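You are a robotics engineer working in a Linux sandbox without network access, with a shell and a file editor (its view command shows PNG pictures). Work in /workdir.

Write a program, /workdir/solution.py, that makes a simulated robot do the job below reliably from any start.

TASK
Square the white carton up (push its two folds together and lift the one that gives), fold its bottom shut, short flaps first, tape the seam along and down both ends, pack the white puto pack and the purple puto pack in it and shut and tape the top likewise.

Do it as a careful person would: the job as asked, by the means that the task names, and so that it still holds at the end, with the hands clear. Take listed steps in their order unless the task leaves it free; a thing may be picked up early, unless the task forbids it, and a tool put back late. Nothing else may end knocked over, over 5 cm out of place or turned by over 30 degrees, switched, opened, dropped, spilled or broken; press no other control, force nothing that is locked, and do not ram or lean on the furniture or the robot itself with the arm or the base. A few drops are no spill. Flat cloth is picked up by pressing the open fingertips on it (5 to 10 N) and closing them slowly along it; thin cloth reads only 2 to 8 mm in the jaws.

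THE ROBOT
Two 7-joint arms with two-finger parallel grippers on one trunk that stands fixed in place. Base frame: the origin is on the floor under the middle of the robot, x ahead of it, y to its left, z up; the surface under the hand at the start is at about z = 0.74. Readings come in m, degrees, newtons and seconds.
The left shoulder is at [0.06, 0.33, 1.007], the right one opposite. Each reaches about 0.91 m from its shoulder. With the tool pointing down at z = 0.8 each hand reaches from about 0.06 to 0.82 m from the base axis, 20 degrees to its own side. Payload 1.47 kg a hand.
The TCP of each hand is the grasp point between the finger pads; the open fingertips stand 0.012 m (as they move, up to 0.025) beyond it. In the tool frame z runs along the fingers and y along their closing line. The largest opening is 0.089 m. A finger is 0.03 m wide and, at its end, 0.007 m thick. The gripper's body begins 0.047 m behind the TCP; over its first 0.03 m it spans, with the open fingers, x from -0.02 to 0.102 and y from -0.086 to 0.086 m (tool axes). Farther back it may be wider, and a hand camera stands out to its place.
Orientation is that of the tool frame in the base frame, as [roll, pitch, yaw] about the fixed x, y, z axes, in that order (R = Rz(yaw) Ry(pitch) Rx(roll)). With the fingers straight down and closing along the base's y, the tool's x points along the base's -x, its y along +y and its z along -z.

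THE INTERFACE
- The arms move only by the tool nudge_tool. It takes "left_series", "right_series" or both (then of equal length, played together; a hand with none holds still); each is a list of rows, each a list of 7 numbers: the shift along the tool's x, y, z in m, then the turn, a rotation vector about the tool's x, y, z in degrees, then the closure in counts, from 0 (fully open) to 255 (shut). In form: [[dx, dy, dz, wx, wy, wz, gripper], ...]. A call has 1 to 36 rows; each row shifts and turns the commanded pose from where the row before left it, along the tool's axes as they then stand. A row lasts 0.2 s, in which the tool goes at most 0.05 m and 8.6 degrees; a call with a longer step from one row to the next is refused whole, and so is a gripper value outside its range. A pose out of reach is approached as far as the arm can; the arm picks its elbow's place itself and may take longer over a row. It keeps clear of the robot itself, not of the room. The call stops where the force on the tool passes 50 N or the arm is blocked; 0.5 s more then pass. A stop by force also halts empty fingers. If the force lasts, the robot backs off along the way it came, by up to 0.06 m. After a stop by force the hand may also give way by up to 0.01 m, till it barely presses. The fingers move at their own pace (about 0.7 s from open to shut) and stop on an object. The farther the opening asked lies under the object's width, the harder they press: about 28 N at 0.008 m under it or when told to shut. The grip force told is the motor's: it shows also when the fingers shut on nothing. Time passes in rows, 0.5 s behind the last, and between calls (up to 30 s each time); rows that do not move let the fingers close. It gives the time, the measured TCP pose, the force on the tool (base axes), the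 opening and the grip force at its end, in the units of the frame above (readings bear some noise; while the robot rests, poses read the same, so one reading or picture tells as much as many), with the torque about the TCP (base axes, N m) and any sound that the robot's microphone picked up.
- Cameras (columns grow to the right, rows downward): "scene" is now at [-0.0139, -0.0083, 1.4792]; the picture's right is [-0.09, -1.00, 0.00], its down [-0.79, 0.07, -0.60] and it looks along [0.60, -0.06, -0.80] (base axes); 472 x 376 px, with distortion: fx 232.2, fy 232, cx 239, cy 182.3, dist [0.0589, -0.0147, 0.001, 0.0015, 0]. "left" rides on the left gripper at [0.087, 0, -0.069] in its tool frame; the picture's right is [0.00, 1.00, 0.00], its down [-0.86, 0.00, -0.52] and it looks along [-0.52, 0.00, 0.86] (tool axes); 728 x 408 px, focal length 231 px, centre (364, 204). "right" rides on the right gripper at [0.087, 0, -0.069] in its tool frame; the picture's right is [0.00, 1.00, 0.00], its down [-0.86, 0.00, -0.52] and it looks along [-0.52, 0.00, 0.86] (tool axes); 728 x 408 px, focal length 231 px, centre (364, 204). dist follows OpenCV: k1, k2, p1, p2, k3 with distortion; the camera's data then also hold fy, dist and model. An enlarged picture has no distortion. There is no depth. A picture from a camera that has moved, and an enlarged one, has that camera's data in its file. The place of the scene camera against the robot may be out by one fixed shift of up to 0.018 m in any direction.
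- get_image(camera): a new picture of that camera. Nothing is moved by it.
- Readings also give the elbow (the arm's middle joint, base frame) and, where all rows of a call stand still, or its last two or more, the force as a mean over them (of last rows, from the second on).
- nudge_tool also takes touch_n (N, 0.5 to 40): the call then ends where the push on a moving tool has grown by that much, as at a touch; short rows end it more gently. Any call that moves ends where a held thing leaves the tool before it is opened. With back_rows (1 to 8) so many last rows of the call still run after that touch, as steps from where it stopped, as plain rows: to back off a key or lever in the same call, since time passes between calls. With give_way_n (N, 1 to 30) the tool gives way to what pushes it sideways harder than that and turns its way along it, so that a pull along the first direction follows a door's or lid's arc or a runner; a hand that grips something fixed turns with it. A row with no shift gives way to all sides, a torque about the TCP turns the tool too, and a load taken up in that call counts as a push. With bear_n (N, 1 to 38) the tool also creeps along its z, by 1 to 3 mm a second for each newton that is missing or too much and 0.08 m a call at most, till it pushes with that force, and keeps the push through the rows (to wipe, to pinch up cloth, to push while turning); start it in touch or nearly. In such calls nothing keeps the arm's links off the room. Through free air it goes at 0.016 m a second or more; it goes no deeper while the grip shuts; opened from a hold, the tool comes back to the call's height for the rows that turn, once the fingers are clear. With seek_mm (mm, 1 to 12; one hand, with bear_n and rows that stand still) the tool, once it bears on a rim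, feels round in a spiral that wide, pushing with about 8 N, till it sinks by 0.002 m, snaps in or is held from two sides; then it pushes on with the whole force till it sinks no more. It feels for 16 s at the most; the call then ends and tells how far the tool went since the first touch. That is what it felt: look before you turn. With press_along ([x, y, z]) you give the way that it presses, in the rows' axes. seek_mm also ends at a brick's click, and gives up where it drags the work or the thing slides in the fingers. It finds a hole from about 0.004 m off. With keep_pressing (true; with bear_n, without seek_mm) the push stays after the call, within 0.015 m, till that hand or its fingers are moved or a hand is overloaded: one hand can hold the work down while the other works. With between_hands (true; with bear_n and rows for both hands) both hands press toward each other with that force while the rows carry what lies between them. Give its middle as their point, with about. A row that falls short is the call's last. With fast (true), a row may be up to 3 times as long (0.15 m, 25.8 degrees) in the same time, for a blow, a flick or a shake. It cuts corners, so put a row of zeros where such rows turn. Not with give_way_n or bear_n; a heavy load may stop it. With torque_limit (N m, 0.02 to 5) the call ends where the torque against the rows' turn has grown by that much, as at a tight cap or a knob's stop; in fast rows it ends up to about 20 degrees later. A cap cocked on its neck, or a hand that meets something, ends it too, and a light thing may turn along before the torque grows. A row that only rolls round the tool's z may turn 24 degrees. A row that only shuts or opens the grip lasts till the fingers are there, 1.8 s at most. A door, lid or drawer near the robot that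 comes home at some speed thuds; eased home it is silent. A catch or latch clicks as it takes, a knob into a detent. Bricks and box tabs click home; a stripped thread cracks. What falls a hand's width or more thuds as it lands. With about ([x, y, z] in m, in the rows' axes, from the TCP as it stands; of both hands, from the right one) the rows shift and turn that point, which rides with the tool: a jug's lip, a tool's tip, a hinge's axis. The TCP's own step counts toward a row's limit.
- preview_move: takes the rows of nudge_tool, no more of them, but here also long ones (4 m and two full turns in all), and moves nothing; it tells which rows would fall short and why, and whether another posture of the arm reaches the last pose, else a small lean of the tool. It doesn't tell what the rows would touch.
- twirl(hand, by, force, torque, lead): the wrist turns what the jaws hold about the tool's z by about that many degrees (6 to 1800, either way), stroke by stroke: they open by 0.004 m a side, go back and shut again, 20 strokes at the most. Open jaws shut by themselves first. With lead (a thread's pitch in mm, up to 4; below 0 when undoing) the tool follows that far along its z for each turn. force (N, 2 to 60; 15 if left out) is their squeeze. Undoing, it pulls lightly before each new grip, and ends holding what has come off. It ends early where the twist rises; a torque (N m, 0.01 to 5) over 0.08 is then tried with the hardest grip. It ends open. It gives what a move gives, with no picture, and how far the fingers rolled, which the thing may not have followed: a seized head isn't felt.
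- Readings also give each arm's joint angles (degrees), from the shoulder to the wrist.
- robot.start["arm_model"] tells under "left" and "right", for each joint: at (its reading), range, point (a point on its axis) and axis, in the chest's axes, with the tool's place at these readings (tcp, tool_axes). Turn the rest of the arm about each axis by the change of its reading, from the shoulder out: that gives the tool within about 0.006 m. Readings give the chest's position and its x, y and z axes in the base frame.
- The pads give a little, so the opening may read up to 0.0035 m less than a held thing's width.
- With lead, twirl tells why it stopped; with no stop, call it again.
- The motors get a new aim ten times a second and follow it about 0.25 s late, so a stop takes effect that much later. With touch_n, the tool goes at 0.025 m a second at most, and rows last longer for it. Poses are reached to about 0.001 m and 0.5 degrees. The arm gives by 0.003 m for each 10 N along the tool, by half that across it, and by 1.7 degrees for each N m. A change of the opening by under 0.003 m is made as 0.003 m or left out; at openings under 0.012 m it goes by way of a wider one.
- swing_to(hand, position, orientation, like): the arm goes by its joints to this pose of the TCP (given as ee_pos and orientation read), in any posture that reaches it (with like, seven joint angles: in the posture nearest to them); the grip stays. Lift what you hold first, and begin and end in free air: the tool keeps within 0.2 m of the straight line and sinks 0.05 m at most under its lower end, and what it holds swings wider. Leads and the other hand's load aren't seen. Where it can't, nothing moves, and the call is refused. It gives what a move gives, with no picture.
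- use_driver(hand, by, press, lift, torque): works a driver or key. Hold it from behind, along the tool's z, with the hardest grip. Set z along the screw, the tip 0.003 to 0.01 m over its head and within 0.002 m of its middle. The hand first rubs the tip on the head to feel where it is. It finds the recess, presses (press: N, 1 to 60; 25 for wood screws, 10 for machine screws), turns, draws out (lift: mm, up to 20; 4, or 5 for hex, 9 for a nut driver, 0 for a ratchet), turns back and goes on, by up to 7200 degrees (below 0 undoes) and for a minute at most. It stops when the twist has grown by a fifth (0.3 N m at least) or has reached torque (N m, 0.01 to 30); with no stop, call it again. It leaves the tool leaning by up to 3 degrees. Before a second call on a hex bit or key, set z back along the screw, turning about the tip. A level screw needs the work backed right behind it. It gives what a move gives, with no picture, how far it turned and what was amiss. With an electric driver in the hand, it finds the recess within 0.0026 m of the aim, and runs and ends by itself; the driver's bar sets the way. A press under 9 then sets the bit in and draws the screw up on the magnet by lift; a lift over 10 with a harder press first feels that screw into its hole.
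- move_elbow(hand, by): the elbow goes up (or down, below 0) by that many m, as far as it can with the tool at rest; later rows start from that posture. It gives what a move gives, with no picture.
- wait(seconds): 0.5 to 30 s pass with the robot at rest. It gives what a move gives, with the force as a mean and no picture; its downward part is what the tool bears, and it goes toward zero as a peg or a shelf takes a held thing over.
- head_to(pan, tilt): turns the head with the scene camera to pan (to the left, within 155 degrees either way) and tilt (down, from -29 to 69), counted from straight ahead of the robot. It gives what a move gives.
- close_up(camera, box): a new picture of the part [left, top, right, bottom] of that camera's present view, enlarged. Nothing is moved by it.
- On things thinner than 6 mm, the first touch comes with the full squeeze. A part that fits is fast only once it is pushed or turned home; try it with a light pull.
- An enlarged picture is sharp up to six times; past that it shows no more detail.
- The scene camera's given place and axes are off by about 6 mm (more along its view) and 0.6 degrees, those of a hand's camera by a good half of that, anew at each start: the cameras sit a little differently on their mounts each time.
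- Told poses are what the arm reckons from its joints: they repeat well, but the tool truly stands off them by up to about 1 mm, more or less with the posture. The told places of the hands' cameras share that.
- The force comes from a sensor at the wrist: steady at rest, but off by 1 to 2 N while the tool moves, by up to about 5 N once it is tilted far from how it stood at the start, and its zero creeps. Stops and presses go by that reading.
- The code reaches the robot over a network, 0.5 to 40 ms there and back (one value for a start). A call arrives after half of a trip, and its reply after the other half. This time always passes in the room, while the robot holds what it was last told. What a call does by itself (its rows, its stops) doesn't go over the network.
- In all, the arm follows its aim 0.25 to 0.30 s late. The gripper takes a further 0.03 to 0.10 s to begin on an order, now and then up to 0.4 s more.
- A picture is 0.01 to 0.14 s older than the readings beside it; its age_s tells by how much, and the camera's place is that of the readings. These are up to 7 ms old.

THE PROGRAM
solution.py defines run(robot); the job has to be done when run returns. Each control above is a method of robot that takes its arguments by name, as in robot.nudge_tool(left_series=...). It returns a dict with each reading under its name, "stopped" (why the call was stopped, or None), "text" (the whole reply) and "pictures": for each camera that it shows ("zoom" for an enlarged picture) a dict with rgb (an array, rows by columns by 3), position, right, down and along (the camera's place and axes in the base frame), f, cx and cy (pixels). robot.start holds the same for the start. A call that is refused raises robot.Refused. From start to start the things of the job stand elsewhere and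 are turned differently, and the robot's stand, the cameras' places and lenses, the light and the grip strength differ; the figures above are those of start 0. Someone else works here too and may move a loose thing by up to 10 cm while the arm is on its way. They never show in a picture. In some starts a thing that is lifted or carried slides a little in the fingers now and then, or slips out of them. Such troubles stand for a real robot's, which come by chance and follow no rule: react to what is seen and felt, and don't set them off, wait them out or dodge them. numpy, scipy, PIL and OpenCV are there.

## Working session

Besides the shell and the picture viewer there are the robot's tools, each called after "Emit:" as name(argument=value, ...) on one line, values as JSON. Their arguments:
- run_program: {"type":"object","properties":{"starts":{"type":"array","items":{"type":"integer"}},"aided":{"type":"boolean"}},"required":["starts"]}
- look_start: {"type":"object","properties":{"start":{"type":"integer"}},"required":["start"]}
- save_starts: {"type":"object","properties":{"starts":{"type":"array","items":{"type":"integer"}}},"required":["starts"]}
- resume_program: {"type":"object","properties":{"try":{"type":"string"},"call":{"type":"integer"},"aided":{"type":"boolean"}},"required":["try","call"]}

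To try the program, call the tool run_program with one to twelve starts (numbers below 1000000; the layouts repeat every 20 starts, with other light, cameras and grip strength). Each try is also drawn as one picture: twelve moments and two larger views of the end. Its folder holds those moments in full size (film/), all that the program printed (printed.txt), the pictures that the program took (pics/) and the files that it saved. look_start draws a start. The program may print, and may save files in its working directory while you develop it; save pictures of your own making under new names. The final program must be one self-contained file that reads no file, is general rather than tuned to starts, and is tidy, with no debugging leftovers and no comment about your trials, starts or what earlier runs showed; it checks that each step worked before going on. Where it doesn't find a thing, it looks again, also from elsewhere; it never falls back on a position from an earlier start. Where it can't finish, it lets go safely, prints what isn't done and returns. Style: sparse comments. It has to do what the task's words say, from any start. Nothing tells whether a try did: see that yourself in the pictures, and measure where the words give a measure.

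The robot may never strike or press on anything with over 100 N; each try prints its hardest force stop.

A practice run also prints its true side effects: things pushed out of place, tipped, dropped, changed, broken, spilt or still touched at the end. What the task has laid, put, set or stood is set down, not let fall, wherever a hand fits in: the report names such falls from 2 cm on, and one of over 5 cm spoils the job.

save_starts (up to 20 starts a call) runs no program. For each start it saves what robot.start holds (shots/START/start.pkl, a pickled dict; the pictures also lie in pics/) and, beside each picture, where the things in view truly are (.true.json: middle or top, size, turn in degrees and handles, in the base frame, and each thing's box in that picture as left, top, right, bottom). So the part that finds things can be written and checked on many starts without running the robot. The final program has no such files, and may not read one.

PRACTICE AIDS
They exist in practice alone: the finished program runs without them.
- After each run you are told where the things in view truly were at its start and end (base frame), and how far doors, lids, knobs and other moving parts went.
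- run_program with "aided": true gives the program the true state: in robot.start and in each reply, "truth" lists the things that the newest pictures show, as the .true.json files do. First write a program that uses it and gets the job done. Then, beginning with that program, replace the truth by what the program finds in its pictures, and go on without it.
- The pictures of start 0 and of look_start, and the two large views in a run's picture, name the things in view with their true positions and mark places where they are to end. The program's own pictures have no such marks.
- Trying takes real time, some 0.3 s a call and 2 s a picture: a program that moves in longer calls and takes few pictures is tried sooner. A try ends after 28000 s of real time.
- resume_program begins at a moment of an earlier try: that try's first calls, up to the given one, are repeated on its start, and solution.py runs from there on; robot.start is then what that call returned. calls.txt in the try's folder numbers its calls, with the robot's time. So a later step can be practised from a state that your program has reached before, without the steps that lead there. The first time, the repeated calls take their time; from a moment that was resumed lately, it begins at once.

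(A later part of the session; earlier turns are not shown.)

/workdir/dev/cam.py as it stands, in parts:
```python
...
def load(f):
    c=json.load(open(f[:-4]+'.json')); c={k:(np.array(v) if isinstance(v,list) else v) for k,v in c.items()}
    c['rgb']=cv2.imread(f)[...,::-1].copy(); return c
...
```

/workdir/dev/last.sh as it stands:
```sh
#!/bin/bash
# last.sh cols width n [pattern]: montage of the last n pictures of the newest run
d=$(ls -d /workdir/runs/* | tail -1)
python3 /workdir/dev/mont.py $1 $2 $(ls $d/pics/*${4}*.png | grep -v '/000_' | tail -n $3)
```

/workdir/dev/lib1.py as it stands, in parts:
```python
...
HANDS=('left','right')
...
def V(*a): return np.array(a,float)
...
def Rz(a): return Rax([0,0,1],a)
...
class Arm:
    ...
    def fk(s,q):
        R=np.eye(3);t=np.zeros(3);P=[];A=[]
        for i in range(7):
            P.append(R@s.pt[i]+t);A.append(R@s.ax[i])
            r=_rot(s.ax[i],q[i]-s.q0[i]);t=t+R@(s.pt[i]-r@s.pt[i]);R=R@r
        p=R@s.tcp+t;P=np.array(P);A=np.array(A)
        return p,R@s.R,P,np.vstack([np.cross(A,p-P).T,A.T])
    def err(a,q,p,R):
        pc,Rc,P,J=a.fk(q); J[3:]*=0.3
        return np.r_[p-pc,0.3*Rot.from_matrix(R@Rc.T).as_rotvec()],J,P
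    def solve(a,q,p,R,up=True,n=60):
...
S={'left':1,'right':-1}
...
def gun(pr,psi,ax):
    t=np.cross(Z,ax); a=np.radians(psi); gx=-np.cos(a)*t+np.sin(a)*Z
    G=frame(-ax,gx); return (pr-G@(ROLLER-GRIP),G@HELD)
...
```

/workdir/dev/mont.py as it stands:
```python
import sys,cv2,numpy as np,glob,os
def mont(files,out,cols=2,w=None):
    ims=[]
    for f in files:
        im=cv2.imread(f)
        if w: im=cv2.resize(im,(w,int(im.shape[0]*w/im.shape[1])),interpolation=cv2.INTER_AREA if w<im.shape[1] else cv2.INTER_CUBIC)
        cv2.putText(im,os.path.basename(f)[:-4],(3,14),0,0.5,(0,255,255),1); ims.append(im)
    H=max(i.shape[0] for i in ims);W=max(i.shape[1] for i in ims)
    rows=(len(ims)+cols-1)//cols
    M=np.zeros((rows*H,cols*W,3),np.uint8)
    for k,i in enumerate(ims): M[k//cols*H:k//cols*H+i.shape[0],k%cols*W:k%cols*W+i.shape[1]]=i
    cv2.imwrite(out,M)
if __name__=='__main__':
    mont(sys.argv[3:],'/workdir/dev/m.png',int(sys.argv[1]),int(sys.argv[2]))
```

Emit:
resume_program(try="033_start6", call=156, aided=true)

```text
start 6: the program ran to its end; ended at 247 s after 18 calls; force stops 0; side effects: tape gun is still touched; picture: runs/035_start6/film.png
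truly, at the start (base frame, m): white carton middle [0.516, -0.015, 0.741], turned -90.0 degrees; white puto pack middle [0.546, 0.17, 0.762], turned -2.0 degrees; white carton inside top [0.471, -0.015, 0.818], turned -90.0 degrees; purple puto pack middle [0.616, 0.321, 0.762], turned -161.0 degrees; white carton back bottom flap middle [0.428, -0.165, 0.75], turned to 0.0 degrees (shut 90.0, open 0.0); white carton back wall middle [0.516, -0.165, 0.75], turned to 178.0 degrees (shut 90.0, open 0.0); white carton front bottom flap middle [0.428, -0.015, 0.741], turned to 0.0 degrees (shut 90.0, open 0.0); white carton back top flap middle [0.604, -0.165, 0.75], turned to 0.0 degrees (shut 90.0, open 0.0); white carton left bottom flap middle [0.431, 0.02, 0.748], turned to 0.0 degrees (shut 90.0, open 0.0); white carton left wall middle [0.516, 0.02, 0.748], turned to 2.0 degrees (shut 90.0, open 0.0); white carton front top flap middle [0.604, -0.015, 0.741], turned to 0.0 degrees (shut 90.0, open 0.0); white carton left top flap middle [0.601, 0.02, 0.748], turned to 0.0 degrees (shut 90.0, open 0.0); red tape gun middle [0.54, -0.416, 0.769], turned 10.0 degrees
truly, at the end (base frame, m): white puto pack middle [0.45, 0.451, 0.762], turned -2.0 degrees; white carton inside top [0.508, -0.098, 0.91], turned -38.0 degrees; purple puto pack middle [0.616, 0.321, 0.762], turned -161.0 degrees; red tape gun middle [0.366, 0.019, 1.163], turned -38.0 degrees; white carton left wall middle [0.42, -0.029, 0.865], turned to 90.0 degrees (shut 90.0, open 0.0); white carton left bottom flap middle [0.45, -0.052, 0.912], turned to 89.7 degrees (shut 90.0, open 0.0); white carton back bottom flap middle [0.532, -0.067, 0.916], turned to 89.8 degrees (shut 90.0, open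 0.0); white carton back wall middle [0.555, -0.037, 0.865], turned to 90.0 degrees (shut 90.0, open 0.0); white carton left top flap middle [0.42, -0.029, 0.781], turned to -0.0 degrees (shut 90.0, open 0.0); white carton front bottom flap middle [0.484, -0.128, 0.915], turned to 89.9 degrees (shut 90.0, open 0.0); white carton back top flap middle [0.555, -0.037, 0.778], turned to 0.4 degrees (shut 90.0, open 0.0)
truly, parts that move: white carton back bottom flap turns from 90 (shut) to 0 (open) degrees: 0 at the start, 0 to 89.8 on the way, 89.8 at the end; white carton back wall turns from 90 (shut) to 0 (open) degrees: 178 at the start, 90 to 178 on the way, 90 at the end; white carton front bottom flap turns from 90 (shut) to 0 (open) degrees: 0 at the start, 0 to 89.9 on the way, 89.9 at the end; white carton back top flap turns from 90 (shut) to 0 (open) degrees: 0 at the start, 0 to 0.4 on the way, 0.4 at the end; white carton left bottom flap turns from 90 (shut) to 0 (open) degrees: 0 at the start, 0 to 89.7 on the way, 89.7 at the end; white carton left wall turns from 90 (shut) to 0 (open) degrees: 2 at the start, 2 to 90 on the way, 90 at the end; white carton front top flap turns from 90 (shut) to 0 (open) degrees: 0 at the start, 0 to 0.5 on the way, 0.5 at the end; white carton left top flap turns from 90 (shut) to 0 (open) degrees: 0 at the start, 0 to 0 on the way, -0 at the end
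     bb=90 fb=90 lb=90 rb=90 lw=90 [0.456, -0.154, 0.865] -38.0 90 
[ 0.5025 -0.093   0.865 ] [0.6157 0.788  0.    ]
235.3  l[ 0.603 -0.002  0.986] F[-0.2 -0.5 -0.9] ERR[-3. -1. -3.] 0  
238.1 swing left [0.4389 0.1344 0.9648] like [ 34.   5. -25. 116.  35.  83.  49.] got [ 34.   5. -25. 116.  35.  83.  49.] elb [0.134, 0.3069, 1.294] 
239.6  r[0.3   0.073 1.016] F[-0.6  0.1 -4.9]  
240.8  r[0.317 0.06  1.032] F[-0.8 -0.1 -5. ]  
241.9  r[0.336 0.044 1.048] F[-1.   0.2 -5. ]  
243.3  r[0.357 0.028 1.058] F[-0.6 -0.5 -4.8]  
245.0  r[0.332 0.047 1.057] F[-0.5 -0.3 -4.6]  
246.6  r[0.333 0.046 1.208] F[-0.6 -0.2 -4.8]  
     bb=90 fb=90 lb=90 rb=90? lw=90 [0.461, -0.158, 0.865] -38.0 90
```

```bash
cd /workdir; dev/last.sh 3 560 9
```

```text
(no output)
```

View /workdir/dev/m.png

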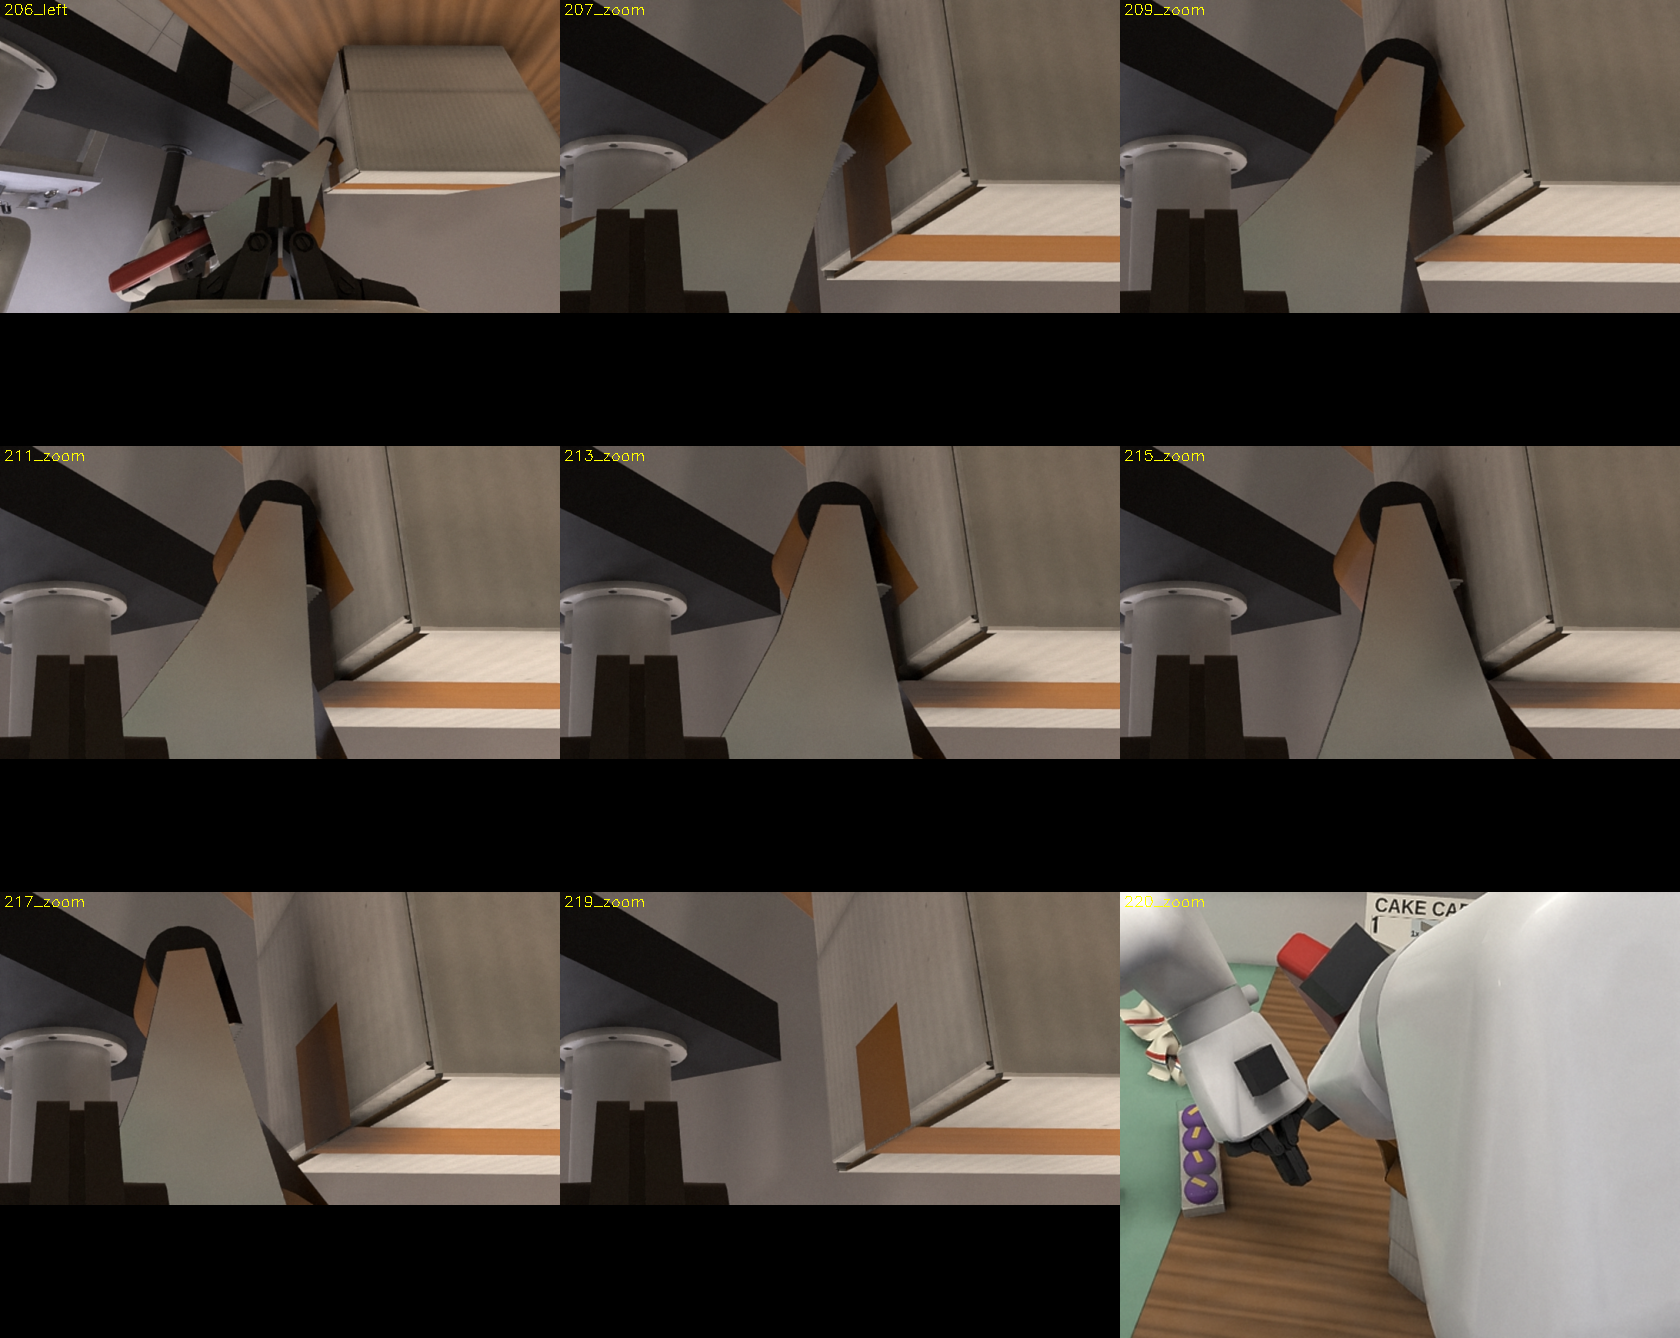

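```bash
cd /workdir; cat dev/cam.py; ls runs/*/pics/*zoom.png | head -5; python3 - <<'E'
import sys; sys.path.insert(0,'dev')
from cam import *
import numpy as np, json
c=json.load(open('runs/035_start6/pics/219_zoom.json')); print(c)
from PIL import Image
W=Image.open('runs/035_start6/pics/219_zoom.png').size[0]; k=W/560
C=np.array([.508,-.0975,.865]); a=np.radians(52); v=np.array([np.cos(a),np.sin(a),0]); t=np.cross([0,0,1],v)
for px in [(896-560,111),(857-560,156),(910-560,235),(866-560,258)]:
    d=np.array(c['along'])+(px[0]*k-c['cx'])/c['f']*np.array(c['right'])+(px[1]*k-c['cy'])/c['f']*np.array(c['down'])
    o=np.array(c['position']); s=(0.113-(o-C)@t)/(d@t); P=o+s*d-C; print(P@v,P[2])
E
```

```text
import json,numpy as np,cv2
np.set_printoptions(precision=4,suppress=True,linewidth=160)
def load(f):
    c=json.load(open(f[:-4]+'.json')); c={k:(np.array(v) if isinstance(v,list) else v) for k,v in c.items()}
    c['rgb']=cv2.imread(f)[...,::-1].copy(); return c
def ray(c,u,v):
    x,y=(u-c['cx'])/c['f'],(v-c['cy'])/c.get('fy',c['f'])
    if 'dist' in c:
        x,y=cv2.undistortPoints(np.array([[[x,y]]],float),np.eye(3),c['dist'])[0,0]
    d=c['along']+x*c['right']+y*c['down']; return d/np.linalg.norm(d)
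def onz(c,u,v,z):
    d=ray(c,u,v); return c['position']+d*(z-c['position'][2])/d[2]
def tri(obs):
    A=np.zeros((3,3));b=np.zeros(3)
    for c,u,v in obs:
        d=ray(c,u,v);P=np.eye(3)-np.outer(d,d);A+=P;b+=P@c['position']
    return np.linalg.solve(A,b)
def proj(c,P):
    P=np.asarray(P,float)-c['position']; x=P@c['right']/(P@c['along']); y=P@c['down']/(P@c['along'])
    if 'dist' in c:
        k1,k2,p1,p2,k3=c['dist']; r2=x*x+y*y; k=1+k1*r2+k2*r2*r2
        x,y=x*k+2*p1*x*y+p2*(r2+2*x*x),y*k+p1*(r2+2*y*y)+2*p2*x*y
    return np.stack([c['cx']+c['f']*x,c['cy']+c.get('fy',c['f'])*y],-1)
runs/003_start0/pics/004_zoom.png
runs/003_start0/pics/005_zoom.png
runs/003_start0/pics/008_zoom.png
runs/003_start0/pics/011_zoom.png
runs/004_start0/pics/004_zoom.png
{'position': [0.5077, 0.2228, 0.965], 'right': [0.7881, -0.6156, -0.0045], 'down': [-0.21, -0.2758, 0.938], 'along': [-0.5787, -0.7382, -0.3466], 'f': 990.7, 'cx': 97.3, 'cy': 157.5, 'age_s': 0.018}
0.021184989029770007 0.010730512608008724
-0.02531507904317959 0.011248040813048976
0.020198790926898646 0.051217310187338994
-0.026898133964611524 0.04990151404662746
```

```bash
cd /workdir; python3 -c "
from PIL import Image
a=Image.open('runs/034_start6/pics/218_zoom.png').crop((190,0,470,200)).resize((1120,800),Image.LANCZOS)
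b=Image.open('runs/032_start6/pics/199_zoom.png').crop((90,0,472,210)).resize((1146,630),Image.LANCZOS)
o=Image.new('RGB',(1146,1430));o.paste(a,(0,0));o.paste(b,(0,800));o.save('dev/m.png')"
```

```text
(no output)
```

View /workdir/dev/m.png

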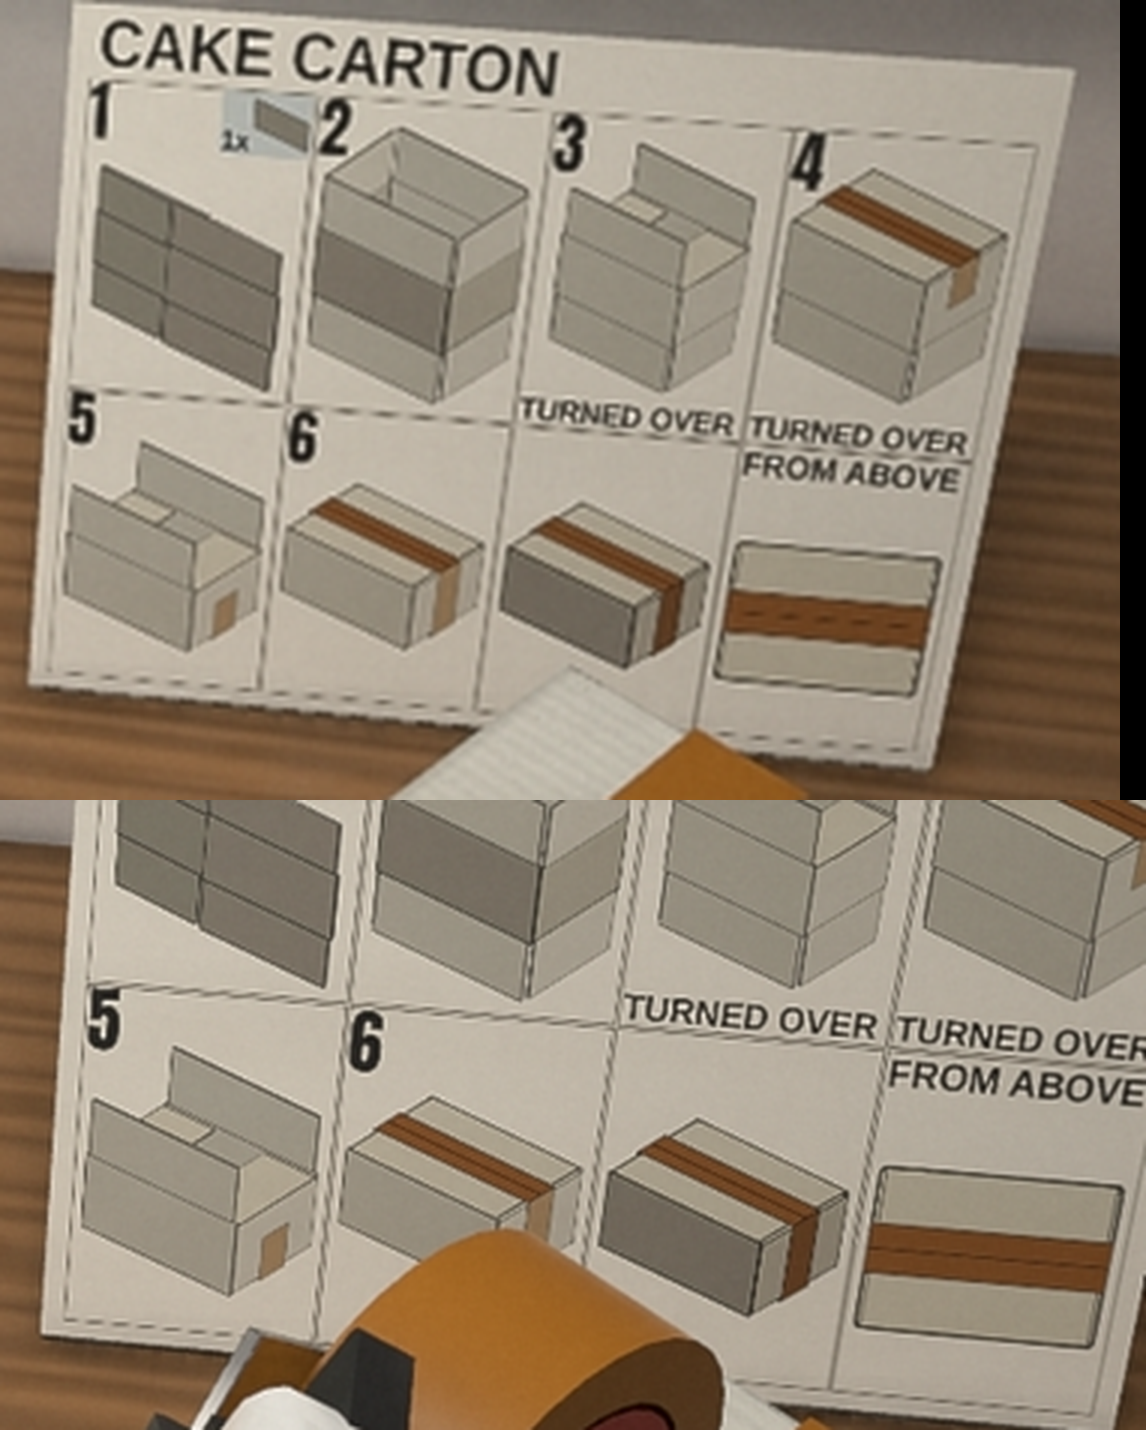

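```bash
cd /workdir
python3 - <<'E'
import json,glob,numpy as np
for s in range(20):
    T={}
    for f in glob.glob(f'shots/{s}/pics/*.true.json'):
        for t in json.load(open(f))['things']: T[t['name']]=t
    o=f'{s:2d} '
    for n in ('white carton','white puto pack','purple puto pack','red tape gun','carton leaflet'):
        t=T.get(n); o+=(f"({t['centre'][0]:.2f},{t['centre'][1]:5.2f},{t['yaw']:5.0f}) " if t else ' '*19)
    print(o,[ (n,np.round(T[n].get('centre',[0])[:2],2).tolist()) for n in T if 'carton' not in n and 'puto' not in n and 'gun' not in n])
print(json.dumps(T['carton leaflet']) if 'carton leaflet' in T else T.keys())
E
```

```text
 0 (0.48,-0.15, -102) (0.53, 0.06,   -4) (0.61, 0.18,  -11) (0.60,-0.45,   28)                     []
 1 (0.46,-0.10,  -73) (0.42, 0.09,   13) (0.54, 0.22,  -20)                                        []
 2 (0.41,-0.24, -117) (0.47,-0.04,   -7) (0.38, 0.12,  143) (0.48,-0.55,    9) (0.71,-0.23,  -88)  [('steamer cloth', [0.77, 0.22])]
 3 (0.37,-0.01,  -90) (0.42, 0.16,    0) (0.38, 0.32,   57)                    (0.73,-0.09,  -90)  []
 4 (0.50,-0.06, -114) (0.55, 0.20,   14) (0.47, 0.31,   10) (0.54,-0.43,   27)                     []
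 5 (0.36,-0.17, -100) (0.52, 0.03, -173) (0.36, 0.17, -153)                    (0.75,-0.16,  -89)  []
 6 (0.52,-0.01,  -90) (0.55, 0.17,   -2) (0.62, 0.32, -161) (0.54,-0.42,   10)                     []
 7 (0.54,-0.05, -103) (0.48, 0.16,  176) (0.48, 0.32,  -67) (0.58,-0.46,   16) (0.83, 0.04,  -92)  []
 8 (0.47,-0.13,  -65) (0.54, 0.06,   -7) (0.46, 0.20,   15) (0.48,-0.49,   -3)                     []
 9 (0.58,-0.17,  -84) (0.57, 0.01,  -11) (0.51, 0.17,   20) (0.62,-0.57,   -5)                     []
10                    (0.54, 0.16,  176) (0.61, 0.26,   13) (0.55,-0.41,   -3)                     []
11 (0.40,-0.13, -111) (0.43, 0.08,  158) (0.46, 0.22,  163) (0.49,-0.55,   20) (0.71,-0.13,  -74)  [('steamer cloth', [0.72, 0.32])]
12 (0.40,-0.14, -100) (0.42, 0.05,   -3) (0.47, 0.23,  129)                    (0.71,-0.19,  -92)  []
13 (0.43,-0.07, -116) (0.49, 0.13,  -14) (0.54, 0.29,  -27) (0.50,-0.40,   14) (0.82,-0.12, -105)  [('steamer cloth', [0.77, 0.42])]
14                    (0.50,-0.01,  -31) (0.39, 0.12,   -1) (0.38,-0.61,   16) (0.76,-0.11, -102)  [('steamer cloth', [0.72, 0.26])]
15                    (0.56, 0.10,    3) (0.62, 0.25,  173)                                        []
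16 (0.52,-0.07,  -90) (0.55, 0.12,   -2) (0.49, 0.25,   -7) (0.54,-0.47,   10)                     []
17 (0.53,-0.18, -102) (0.49, 0.01,   -5) (0.46, 0.17,  -60) (0.49,-0.54,   18) (0.82,-0.27, -106)  [('steamer cloth', [0.82, 0.26])]
18 (0.47,-0.07,  -91) (0.50, 0.11, -165) (0.51, 0.26,  -28) (0.55,-0.50,    9) (0.75,-0.05,  -99)  []
19                    (0.60, 0.13,    2) (0.53, 0.26,  164) (0.53,-0.49,   16)                     []
dict_keys(['white puto pack', 'white carton inside', 'purple puto pack', 'white carton back bottom flap', 'white carton back wall', 'white carton front bottom flap', 'white carton left bottom flap', 'white carton back top flap', 'white carton left wall', 'white carton front top flap', 'white carton left top flap', 'red tape gun'])
```

```bash
cd /workdir; cat dev/top.py; cat dev/mont.py; cat dev/kin.py
```

```text
import sys,pickle; sys.path.insert(0,'dev')
from cam import *
def ortho(c,z=0.74,res=0.004,x=(1.15,0.1),y=(0.6,-0.95)):
    ys,xs=np.meshgrid(np.arange(y[0],y[1],-res),np.arange(x[0],x[1],-res))
    uv=proj(c,np.stack([xs,ys,np.full_like(xs,z)],-1)).astype(np.float32)
    return cv2.remap(c['rgb'],uv[...,0]-.5,uv[...,1]-.5,cv2.INTER_CUBIC)
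if __name__=='__main__':
  ims=[]
  for s in (1,2,3,5,6,7,8,9,10,11,14,15):
    c=pickle.load(open(f'shots/{s}/start.pkl','rb'))['pictures']['scene']
    im=ortho(c); im=np.clip(im*(130/im.mean()),0,255).astype(np.uint8)
    im[12::25,::3]=(255,255,0); im[::3,::25]=(255,255,0); im[:,150]=(255,0,0); im[162]=(255,0,0)
    cv2.putText(im,str(s),(3,14),0,0.5,(0,255,255),2); ims.append(im)
  cv2.imwrite('dev/m.png',np.vstack([np.hstack(ims[i*4:i*4+4]) for i in range(3)])[...,::-1])
  for s in range(20):
    for cn in ('scene','left','right'):
      for t in json.load(open(f'shots/{s}/pics/000_{cn}.true.json'))['things']:
        if t['name']=='carton leaflet': print(s,t['centre'],t['yaw'],t['size']); break
      else: continue
      break
import sys,cv2,numpy as np,glob,os
def mont(files,out,cols=2,w=None):
    ims=[]
    for f in files:
        im=cv2.imread(f)
        if w: im=cv2.resize(im,(w,int(im.shape[0]*w/im.shape[1])),interpolation=cv2.INTER_AREA if w<im.shape[1] else cv2.INTER_CUBIC)
        cv2.putText(im,os.path.basename(f)[:-4],(3,14),0,0.5,(0,255,255),1); ims.append(im)
    H=max(i.shape[0] for i in ims);W=max(i.shape[1] for i in ims)
    rows=(len(ims)+cols-1)//cols
    M=np.zeros((rows*H,cols*W,3),np.uint8)
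    for k,i in enumerate(ims): M[k//cols*H:k//cols*H+i.shape[0],k%cols*W:k%cols*W+i.shape[1]]=i
    cv2.imwrite(out,M)
if __name__=='__main__':
    mont(sys.argv[3:],'/workdir/dev/m.png',int(sys.argv[1]),int(sys.argv[2]))
import numpy as np,pickle
from scipy.spatial.transform import Rotation as Rot
np.set_printoptions(precision=3,suppress=True,linewidth=160)
def rot(a,t):
    x,y,z=a;K=np.array([[0,-z,y],[z,0,-x],[-y,x,0]]);return np.eye(3)+np.sin(t)*K+(1-np.cos(t))*K@K
class Arm:
    def __init__(s,m,chest=(0,0,1.007)):
        s.q0=np.radians(m['at']);s.lim=np.radians(m['range']);s.pt=np.array(m['point'])+chest
        s.ax=np.array(m['axis']);s.ax/=np.linalg.norm(s.ax,axis=1)[:,None];s.tcp=np.array(m['tcp'])+chest;s.R=np.array(m['tool_axes']).T
    def fk(s,q):
        R=np.eye(3);t=np.zeros(3);P=[];A=[]
        for i in range(7):
            P.append(R@s.pt[i]+t);A.append(R@s.ax[i])
            r=rot(s.ax[i],q[i]-s.q0[i]);t=t+R@(s.pt[i]-r@s.pt[i]);R=R@r
        p=R@s.tcp+t;P=np.array(P);A=np.array(A)
        return p,R@s.R,P,np.vstack([np.cross(A,p-P).T,A.T])
    def track(s,q,p,R,n=30,wr=0.3,W=None):
        p0,R0,_,_=s.fk(q);rv=Rot.from_matrix(R@R0.T).as_rotvec();q=q.copy()
        for k in list(range(1,n+1))+[n]*5:
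            pc,Rc,P,J=s.fk(q)
            e=np.r_[p0+(p-p0)*k/n-pc,wr*Rot.from_matrix(Rot.from_rotvec(rv*k/n).as_matrix()@R0@Rc.T).as_rotvec()]
            J=J.copy();J[3:]*=wr
            q=np.clip(q+J.T@np.linalg.solve(J@J.T+1e-4*np.eye(6),e),s.lim[:,0],s.lim[:,1])
        return q
ST=pickle.load(open('/workdir/shots/0/start.pkl','rb'))
ARM={h:Arm(ST['arm_model'][h]) for h in ('left','right')}
if __name__=='__main__':
    a=ARM['right']
    Q=np.radians([[-7.,65.6,-36.1,39.7,58.3,95.8,-120.],[19.3,42.9,-47.1,91.8,68.3,61.5,-99.3],[29.3,39.7,-51.5,101.3,71.7,49.4,-86.],[19.3,60.6,-53.5,57.6,46.4,79.3,-52.3],[19.2,57.,-48.3,61.,41.2,77.2,-98.2],[24.4,50.6,-45.3,72.5,32.8,68.1,-138.6],[19.9,70.,-52.5,34.,29.8,90.7,-81.1],[3.8,51.1,-19.5,59.3,15.9,70.7,6.4]])
    for i in range(len(Q)-1):
        p,R,P,_=a.fk(Q[i+1]); print(p,P[3],np.degrees(a.track(Q[i],p,R)-Q[i+1]).round(0))
    a=ARM['left'];q1=np.radians([30.3,-44.1,-33.5,141.8,-23.1,78.2,-170.1]);p,R,P,_=a.fk(q1);print(p,P[3],np.degrees(a.track(a.q0,p,R)-q1).round(0))
    q1=np.radians([31.6,-6.7,-27.9,165.1,-8.9,21.2,-167.7]);p,R,P,_=a.fk(q1);print(p,P[3],np.degrees(a.track(a.q0,p,R)-q1).round(0))
    for h in ARM: print(h,ARM[h].fk(np.zeros(7))[:3])
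```

```bash
cd /workdir; cat > dev/ik3.py <<'E'
import sys; sys.path.insert(0,'dev')
from lib1 import *
import pickle
ST=pickle.load(open('/workdir/shots/0/start.pkl','rb'))
ARM={h:Arm(ST['arm_model'][h]) for h in HANDS}
def segd(a,b,c,d,n=9):
    s=np.linspace(0,1,n)[:,None]; P=a+s*(b-a); u=d-c; k=np.clip((P-c)@u/(u@u+1e-12),0,1)[:,None]
    return np.linalg.norm(P-c-k*u,axis=1).min()
def caps(h,q):
    p,R,P,J=ARM[h].fk(q); A=J[3:].T
    sh=V(.06,.33*S[h],1.007); el=P[3]; w=p-0.247*R[:,2]
    k=sh+A[2]*((el-sh)@A[2]); f0=P[4]+A[4]*((el-P[4])@A[4]); f1=P[4]+A[4]*((w-P[4])@A[4])
    return dict(up=(sh,k,.06),el=(k,f0,.06),fore=(f0,f1,.048),wr=(f1,w,.048),hand=(w,p-.09*R[:,2],.048),cam=(p+R@V(.09,0,-.08),p+R@V(.04,0,-.16),.022),fing=(p-.07*R[:,2],p+.01*R[:,2],.025))
MAST=(V(-.08,0,.7),V(-.08,0,1.5),.03)
def clear(h,q,wall=-.66):
    c=caps(h,q); m=[]
    for n,(a,b,r) in c.items():
        m.append((segd(a,b,*MAST[:2])-r-MAST[2],n+'-mast'))
        m.append((min(a[1],b[1])-r-wall,n+'-wall'))
        if n in('up','el','fore','wr'): m.append((min(a[2],b[2])-r-.76,n+'-table'))
        if n in('fore','wr','hand','cam'):
            for s in(1,-1): m.append((segd(a,b,V(.06,.33*s,.74),V(.06,.33*s,1.007))-r-.065,n+'-base'))
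        if n in('hand','cam'): m.append((segd(a,b,*c['up'][:2])-r-.06,n+'-up'))
    return min(m)
def track(h,q,path,step=0.03):
    a=ARM[h]; Q=[]; p0,R0=a.fk(q)[:2]; worst=0
    for p,R in path:
        rv=Rot.from_matrix(R@R0.T).as_rotvec(); n=int(max(1,np.linalg.norm(p-p0)/step,np.linalg.norm(rv)/0.12))+1
        for k in range(1,n+1):
            pk=p0+(p-p0)*k/n; Rk=Rot.from_rotvec(rv*k/n).as_matrix()@R0
            for _ in range(2):
                e,J,P=a.err(q,pk,Rk); q=q+J.T@np.linalg.solve(J@J.T+1e-4*np.eye(6),e)
            Q.append(q); worst=max(worst,np.linalg.norm(e))
        p0,R0=p,R
    return np.array(Q),worst
def postures(h,p,R,n=40,seed=0):
    a=ARM[h]; rng=np.random.default_rng(seed); out=[]
    for i in range(n):
        q0=rng.uniform([-120,-80,-120,30,-170,-80,-170],[120,80,120,160,170,150,170])
        q,e=a.solve(q0,p,R,False,40)
        if e<1e-3: out.append(np.radians(q))
    return out
def margin(h,Q):
    L=ARM[h].lim; m=np.degrees(np.minimum(Q-L[:,0],L[:,1]-Q)); return m.min(),int(m.min(0).argmin())+1
def tape_path(C,al,top,p2=326):
    v=Rz(al)@X; t=np.cross(Z,v); T=V(C[0],C[1],top)
    return [gun(T+x*t+z*Z,psi,v) for x,z,psi in ((-.15,.05,268),(-.125,-.065,268),(-.125,.012,268),(-.05,.012,268),(0,.012,285),(.05,.012,305),(.125,.012,p2),(.125,-.07,p2),(.125,-.07,298),(.16,.05,298))]
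if __name__=='__main__':
  for x in map(float,sys.argv[1:]):
   for y in (-.25,-.15,-.05,.05):
    o=f'{x} {y:5.2f}'
    for al in (0,15,30,45,60):
      path=tape_path((x,y),al,.9165); best=(-9,)
      for q in postures('right',*path[0],n=24):
        Q,w=track('right',q,path)
        m,j=margin('right',Q); c=min(clear('right',k) for k in Q[::3]) if m>-20 else (-1,'')
        sc=min(m/500,c[0],0.05-w*5)
        if sc>best[0]: best=(sc,m,j,c,np.degrees(q).round(),np.degrees(Q[-8]).round())
      if len(best)>1: print(x,y,al,f'{best[0]:.3f} J{best[2]} {best[1]:.0f} {best[3][0]:.3f} {best[3][1]}',best[4],best[5],flush=True)
E
(python3 dev/ik3.py 0.40 > /tmp/a.txt &  python3 dev/ik3.py 0.52 > /tmp/b.txt; wait); cat /tmp/a.txt /tmp/b.txt | sed 's/\. */ /g; s/  */ /g' | sed 's/^0 /0./' | cut -c1-140 > /dev/null; cat /tmp/a.txt /tmp/b.txt | tr -s ' '
```

```text
0.4 -0.25 0 0.019 J7 9 0.065 el-wall [ 32. -69. -32. 141. -39. 60. -166.] [ 25. -1. 41. 122. -55. 80. -109.]
0.4 -0.25 15 -0.011 J7 -0 -0.011 el-wall [ 51. -70. -43. 133. -44. 62. -175.] [ 44. -18. 26. 139. -54. 67. -115.]
0.4 -0.25 30 -0.014 J7 8 -0.014 fore-mast [-19. -26. -6. 124. 38. 62. 114.] [ -2. -95. 69. 155. 47. 53. 161.]
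0.4 -0.25 45 0.007 J7 4 0.018 hand-mast [ 18. -19. -35. 113. 31. 64. 110.] [ 27. -93. 59. 171. 33. 47. 162.]
0.4 -0.25 60 -0.006 J4 -3 -0.001 fore-base [ 66. -22. -71. 102. 21. 69. 109.] [ 54. -118. 45. 184. 21. 64. 155.]
0.4 -0.15 0 0.029 J4 18 0.055 el-wall [ 42. -67. -23. 144. -42. 62. -148.] [ 47. 18. 29. 100. -60. 92. -106.]
0.4 -0.15 15 0.014 J7 7 0.041 fore-base [ 45. -60. -33. 139. -35. 52. -168.] [ 37. 4. 41. 118. -59. 79. -110.]
0.4 -0.15 30 -0.026 J7 -0 -0.026 el-wall [ 69. -64. -47. 129. -43. 58. -175.] [ 64. -13. 18. 135. -59. 66. -115.]
0.4 -0.15 45 -0.015 J7 -8 -0.011 fore-mast [ 18. -22. -21. 120. 30. 55. 120.] [ 14. -72. 66. 156. 24. 35. 176.]
0.4 -0.15 60 0.010 J7 5 0.014 hand-mast [ 27. -10. -29. 107. 37. 66. 107.] [ 35. -83. 58. 171. 34. 36. 159.]
0.4 -0.05 0 -0.183 J3 21 -0.020 el-wall [ -95. 69. 154. 139. -64. 86. -116.] [ -77. -44. 134. 73. -26. 83. -127.]
0.4 -0.05 15 -0.009 J7 20 -0.009 wr-base [ 49. -51. -25. 140. -34. 48. -155.] [ 56. 24. 30. 94. -65. 90. -110.]
0.4 -0.05 30 0.001 J7 0 0.013 hand-base [ 61. -45. -38. 133. -27. 43. -175.] [ 53. 8. 34. 114. -64. 75. -113.]
0.4 -0.05 45 -0.008 J3 -3 -0.008 fore-mast [-57. 38. 106. 83. 147. -62. -4.] [-81. -18. 177. 109. 117. -66. 70.]
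0.4 -0.05 60 -0.044 J7 -8 -0.044 hand-mast [ 29. -9. -18. 109. 37. 57. 116.] [ 20. -61. 65. 156. 19. 22. 174.]
0.4 0.05 0 -1.547 J4 -77 -1.000 [-72. -99. 30. 132. 74. 101. 156.] [-97. -79. 82. 11. 35. 110. 218.]
0.4 0.05 15 -0.234 J4 1 -0.028 fore-base [ 53. -39. -17. 135. -34. 45. -142.] [ 78. 44. 8. 59. -59. 94. -121.]
0.4 0.05 30 -0.047 J2 -18 -0.047 hand-base [-175. -112. -8. 128. -138. 146. -154.] [-138. -93. -65. 93. -158. 143. -137.]
0.4 0.05 45 -0.008 J7 -0 -0.008 hand-base [ 97. -38. -58. 118. -33. 42. -175.] [ 93. 9. -5. 112. -64. 63. -119.]
0.4 0.05 60 -0.016 J7 3 -0.016 fore-mast [ 136. -75. -58. 102. -71. 74. -172.] [ 163. -21. -67. 130. -84. 69. -117.]
0.52 -0.25 0 0.030 J7 16 0.030 el-wall [ 53. -53. -48. 127. -50. 52. -159.] [ 61. 10. -9. 110. -60. 70. -117.]
0.52 -0.25 15 0.023 J3 16 0.048 el-wall [-78. 40. 102. 78. 142. -64. -1.] [-97. -23. 157. 103. 124. -60. 62.]
0.52 -0.25 30 -0.003 J3 -1 0.015 el-wall [-52. 51. 97. 50. 135. -78. -19.] [-104. -3. 174. 129. 108. -56. 72.]
0.52 -0.25 45 0.025 J4 13 0.077 fore-base [ -4. 8. -16. 89. 45. 70. 106.] [ 5. -60. 54. 168. 34. 12. 147.]
0.52 -0.25 60 -0.024 J4 -8 -0.024 fore-base [ 2. 22. -26. 70. 53. 86. 97.] [ 24. -75. 33. 181. 41. 18. 121.]
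0.52 -0.15 0 0.029 J7 26 0.084 el-wall [ 50. -45. -38. 131. -45. 47. -149.] [ 62. 26. -3. 88. -56. 78. -119.]
0.52 -0.15 15 0.021 J7 10 0.033 el-wall [ 70. -47. -54. 122. -45. 47. -165.] [ 74. 10. -12. 111. -61. 65. -119.]
0.52 -0.15 30 0.018 J6 26 0.018 el-mast [-51. 44. 96. 64. 138. -69. -5.] [-74. -25. 139. 103. 130. -51. 55.]
0.52 -0.15 45 0.008 J7 4 0.016 fore-mast [ -7. 3. 1. 96. 40. 59. 115.] [ -8. -55. 69. 153. 28. 14. 161.]
0.52 -0.15 60 0.022 J4 11 0.069 fore-base [ 4. 16. -12. 78. 45. 74. 106.] [ 17. -53. 49. 168. 36. 5. 138.]
0.52 -0.05 0 -0.866 J4 12 0.119 el-mast [ 48. -35. -26. 130. -40. 45. -139.] [ 78. 50. -28. 55. -35. 83. -131.]
0.52 -0.05 15 0.030 J7 15 0.091 hand-base [ 65. -32. -45. 123. -35. 39. -160.] [ 74. 28. -8. 87. -56. 72. -123.]
0.52 -0.05 30 0.015 J7 8 0.038 el-wall [ -82. 47. 114. 111. -49. 49. -167.] [ -78. -13. 144. 110. -59. 55. -124.]
0.52 -0.05 45 -0.033 J1 -16 0.060 el-table [ 153. -101. -27. 94. -108. 109. -175.] [ 177. -83. -67. 132. -126. 122. -133.]
0.52 -0.05 60 0.007 J7 3 0.034 fore-mast [ 6. 15. -0. 79. 40. 64. 115.] [ -0. -43. 65. 153. 17. 3. 161.]
0.52 0.05 0 -2.800 J4 -40 -1.000 [ 48. -24. -16. 124. -38. 45. -129.] [ 65. 84. -48. -6. -3. 107. -144.]
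0.52 0.05 15 -0.659 J2 -15 0.007 el-table [ 8. 112. 170. 120. -163. 143. -161.] [ 52. 90. 122. 49. -175. 123. -148.]
0.52 0.05 30 0.005 J7 24 0.011 fore-base [ -62. 50. 111. 105. -64. 55. -151.] [ 35. 42. 59. 83. -91. 90. -121.]
0.52 0.05 45 -0.010 J7 -0 -0.010 fore-mast [ -50. 50. 101. 93. -51. 53. -175.] [ -49. -25. 112. 112. -44. 35. -137.]
0.52 0.05 60 -0.057 J1 15 -0.057 fore-mast [ 157. -28. -125. 77. 5. 52. 140.] [157. 57. -93. 131. 51. 16. 142.]
```

```bash
cd /workdir; python3 -c "
from PIL import Image
d='runs/035_start6/pics/'
ims=[Image.open(d+n+'_zoom.png') for n in ('207','209','213','215','217','219')]
o=Image.new('RGB',(1560,1400))
for i,im in enumerate(ims):
    o.paste(im.crop((290,20,560,383)).resize((520,700),Image.LANCZOS).point(lambda a:255*(a/255)**0.7),(i%3*520,i//3*700))
o.save('dev/m.png')"
```

```text
(no output)
```

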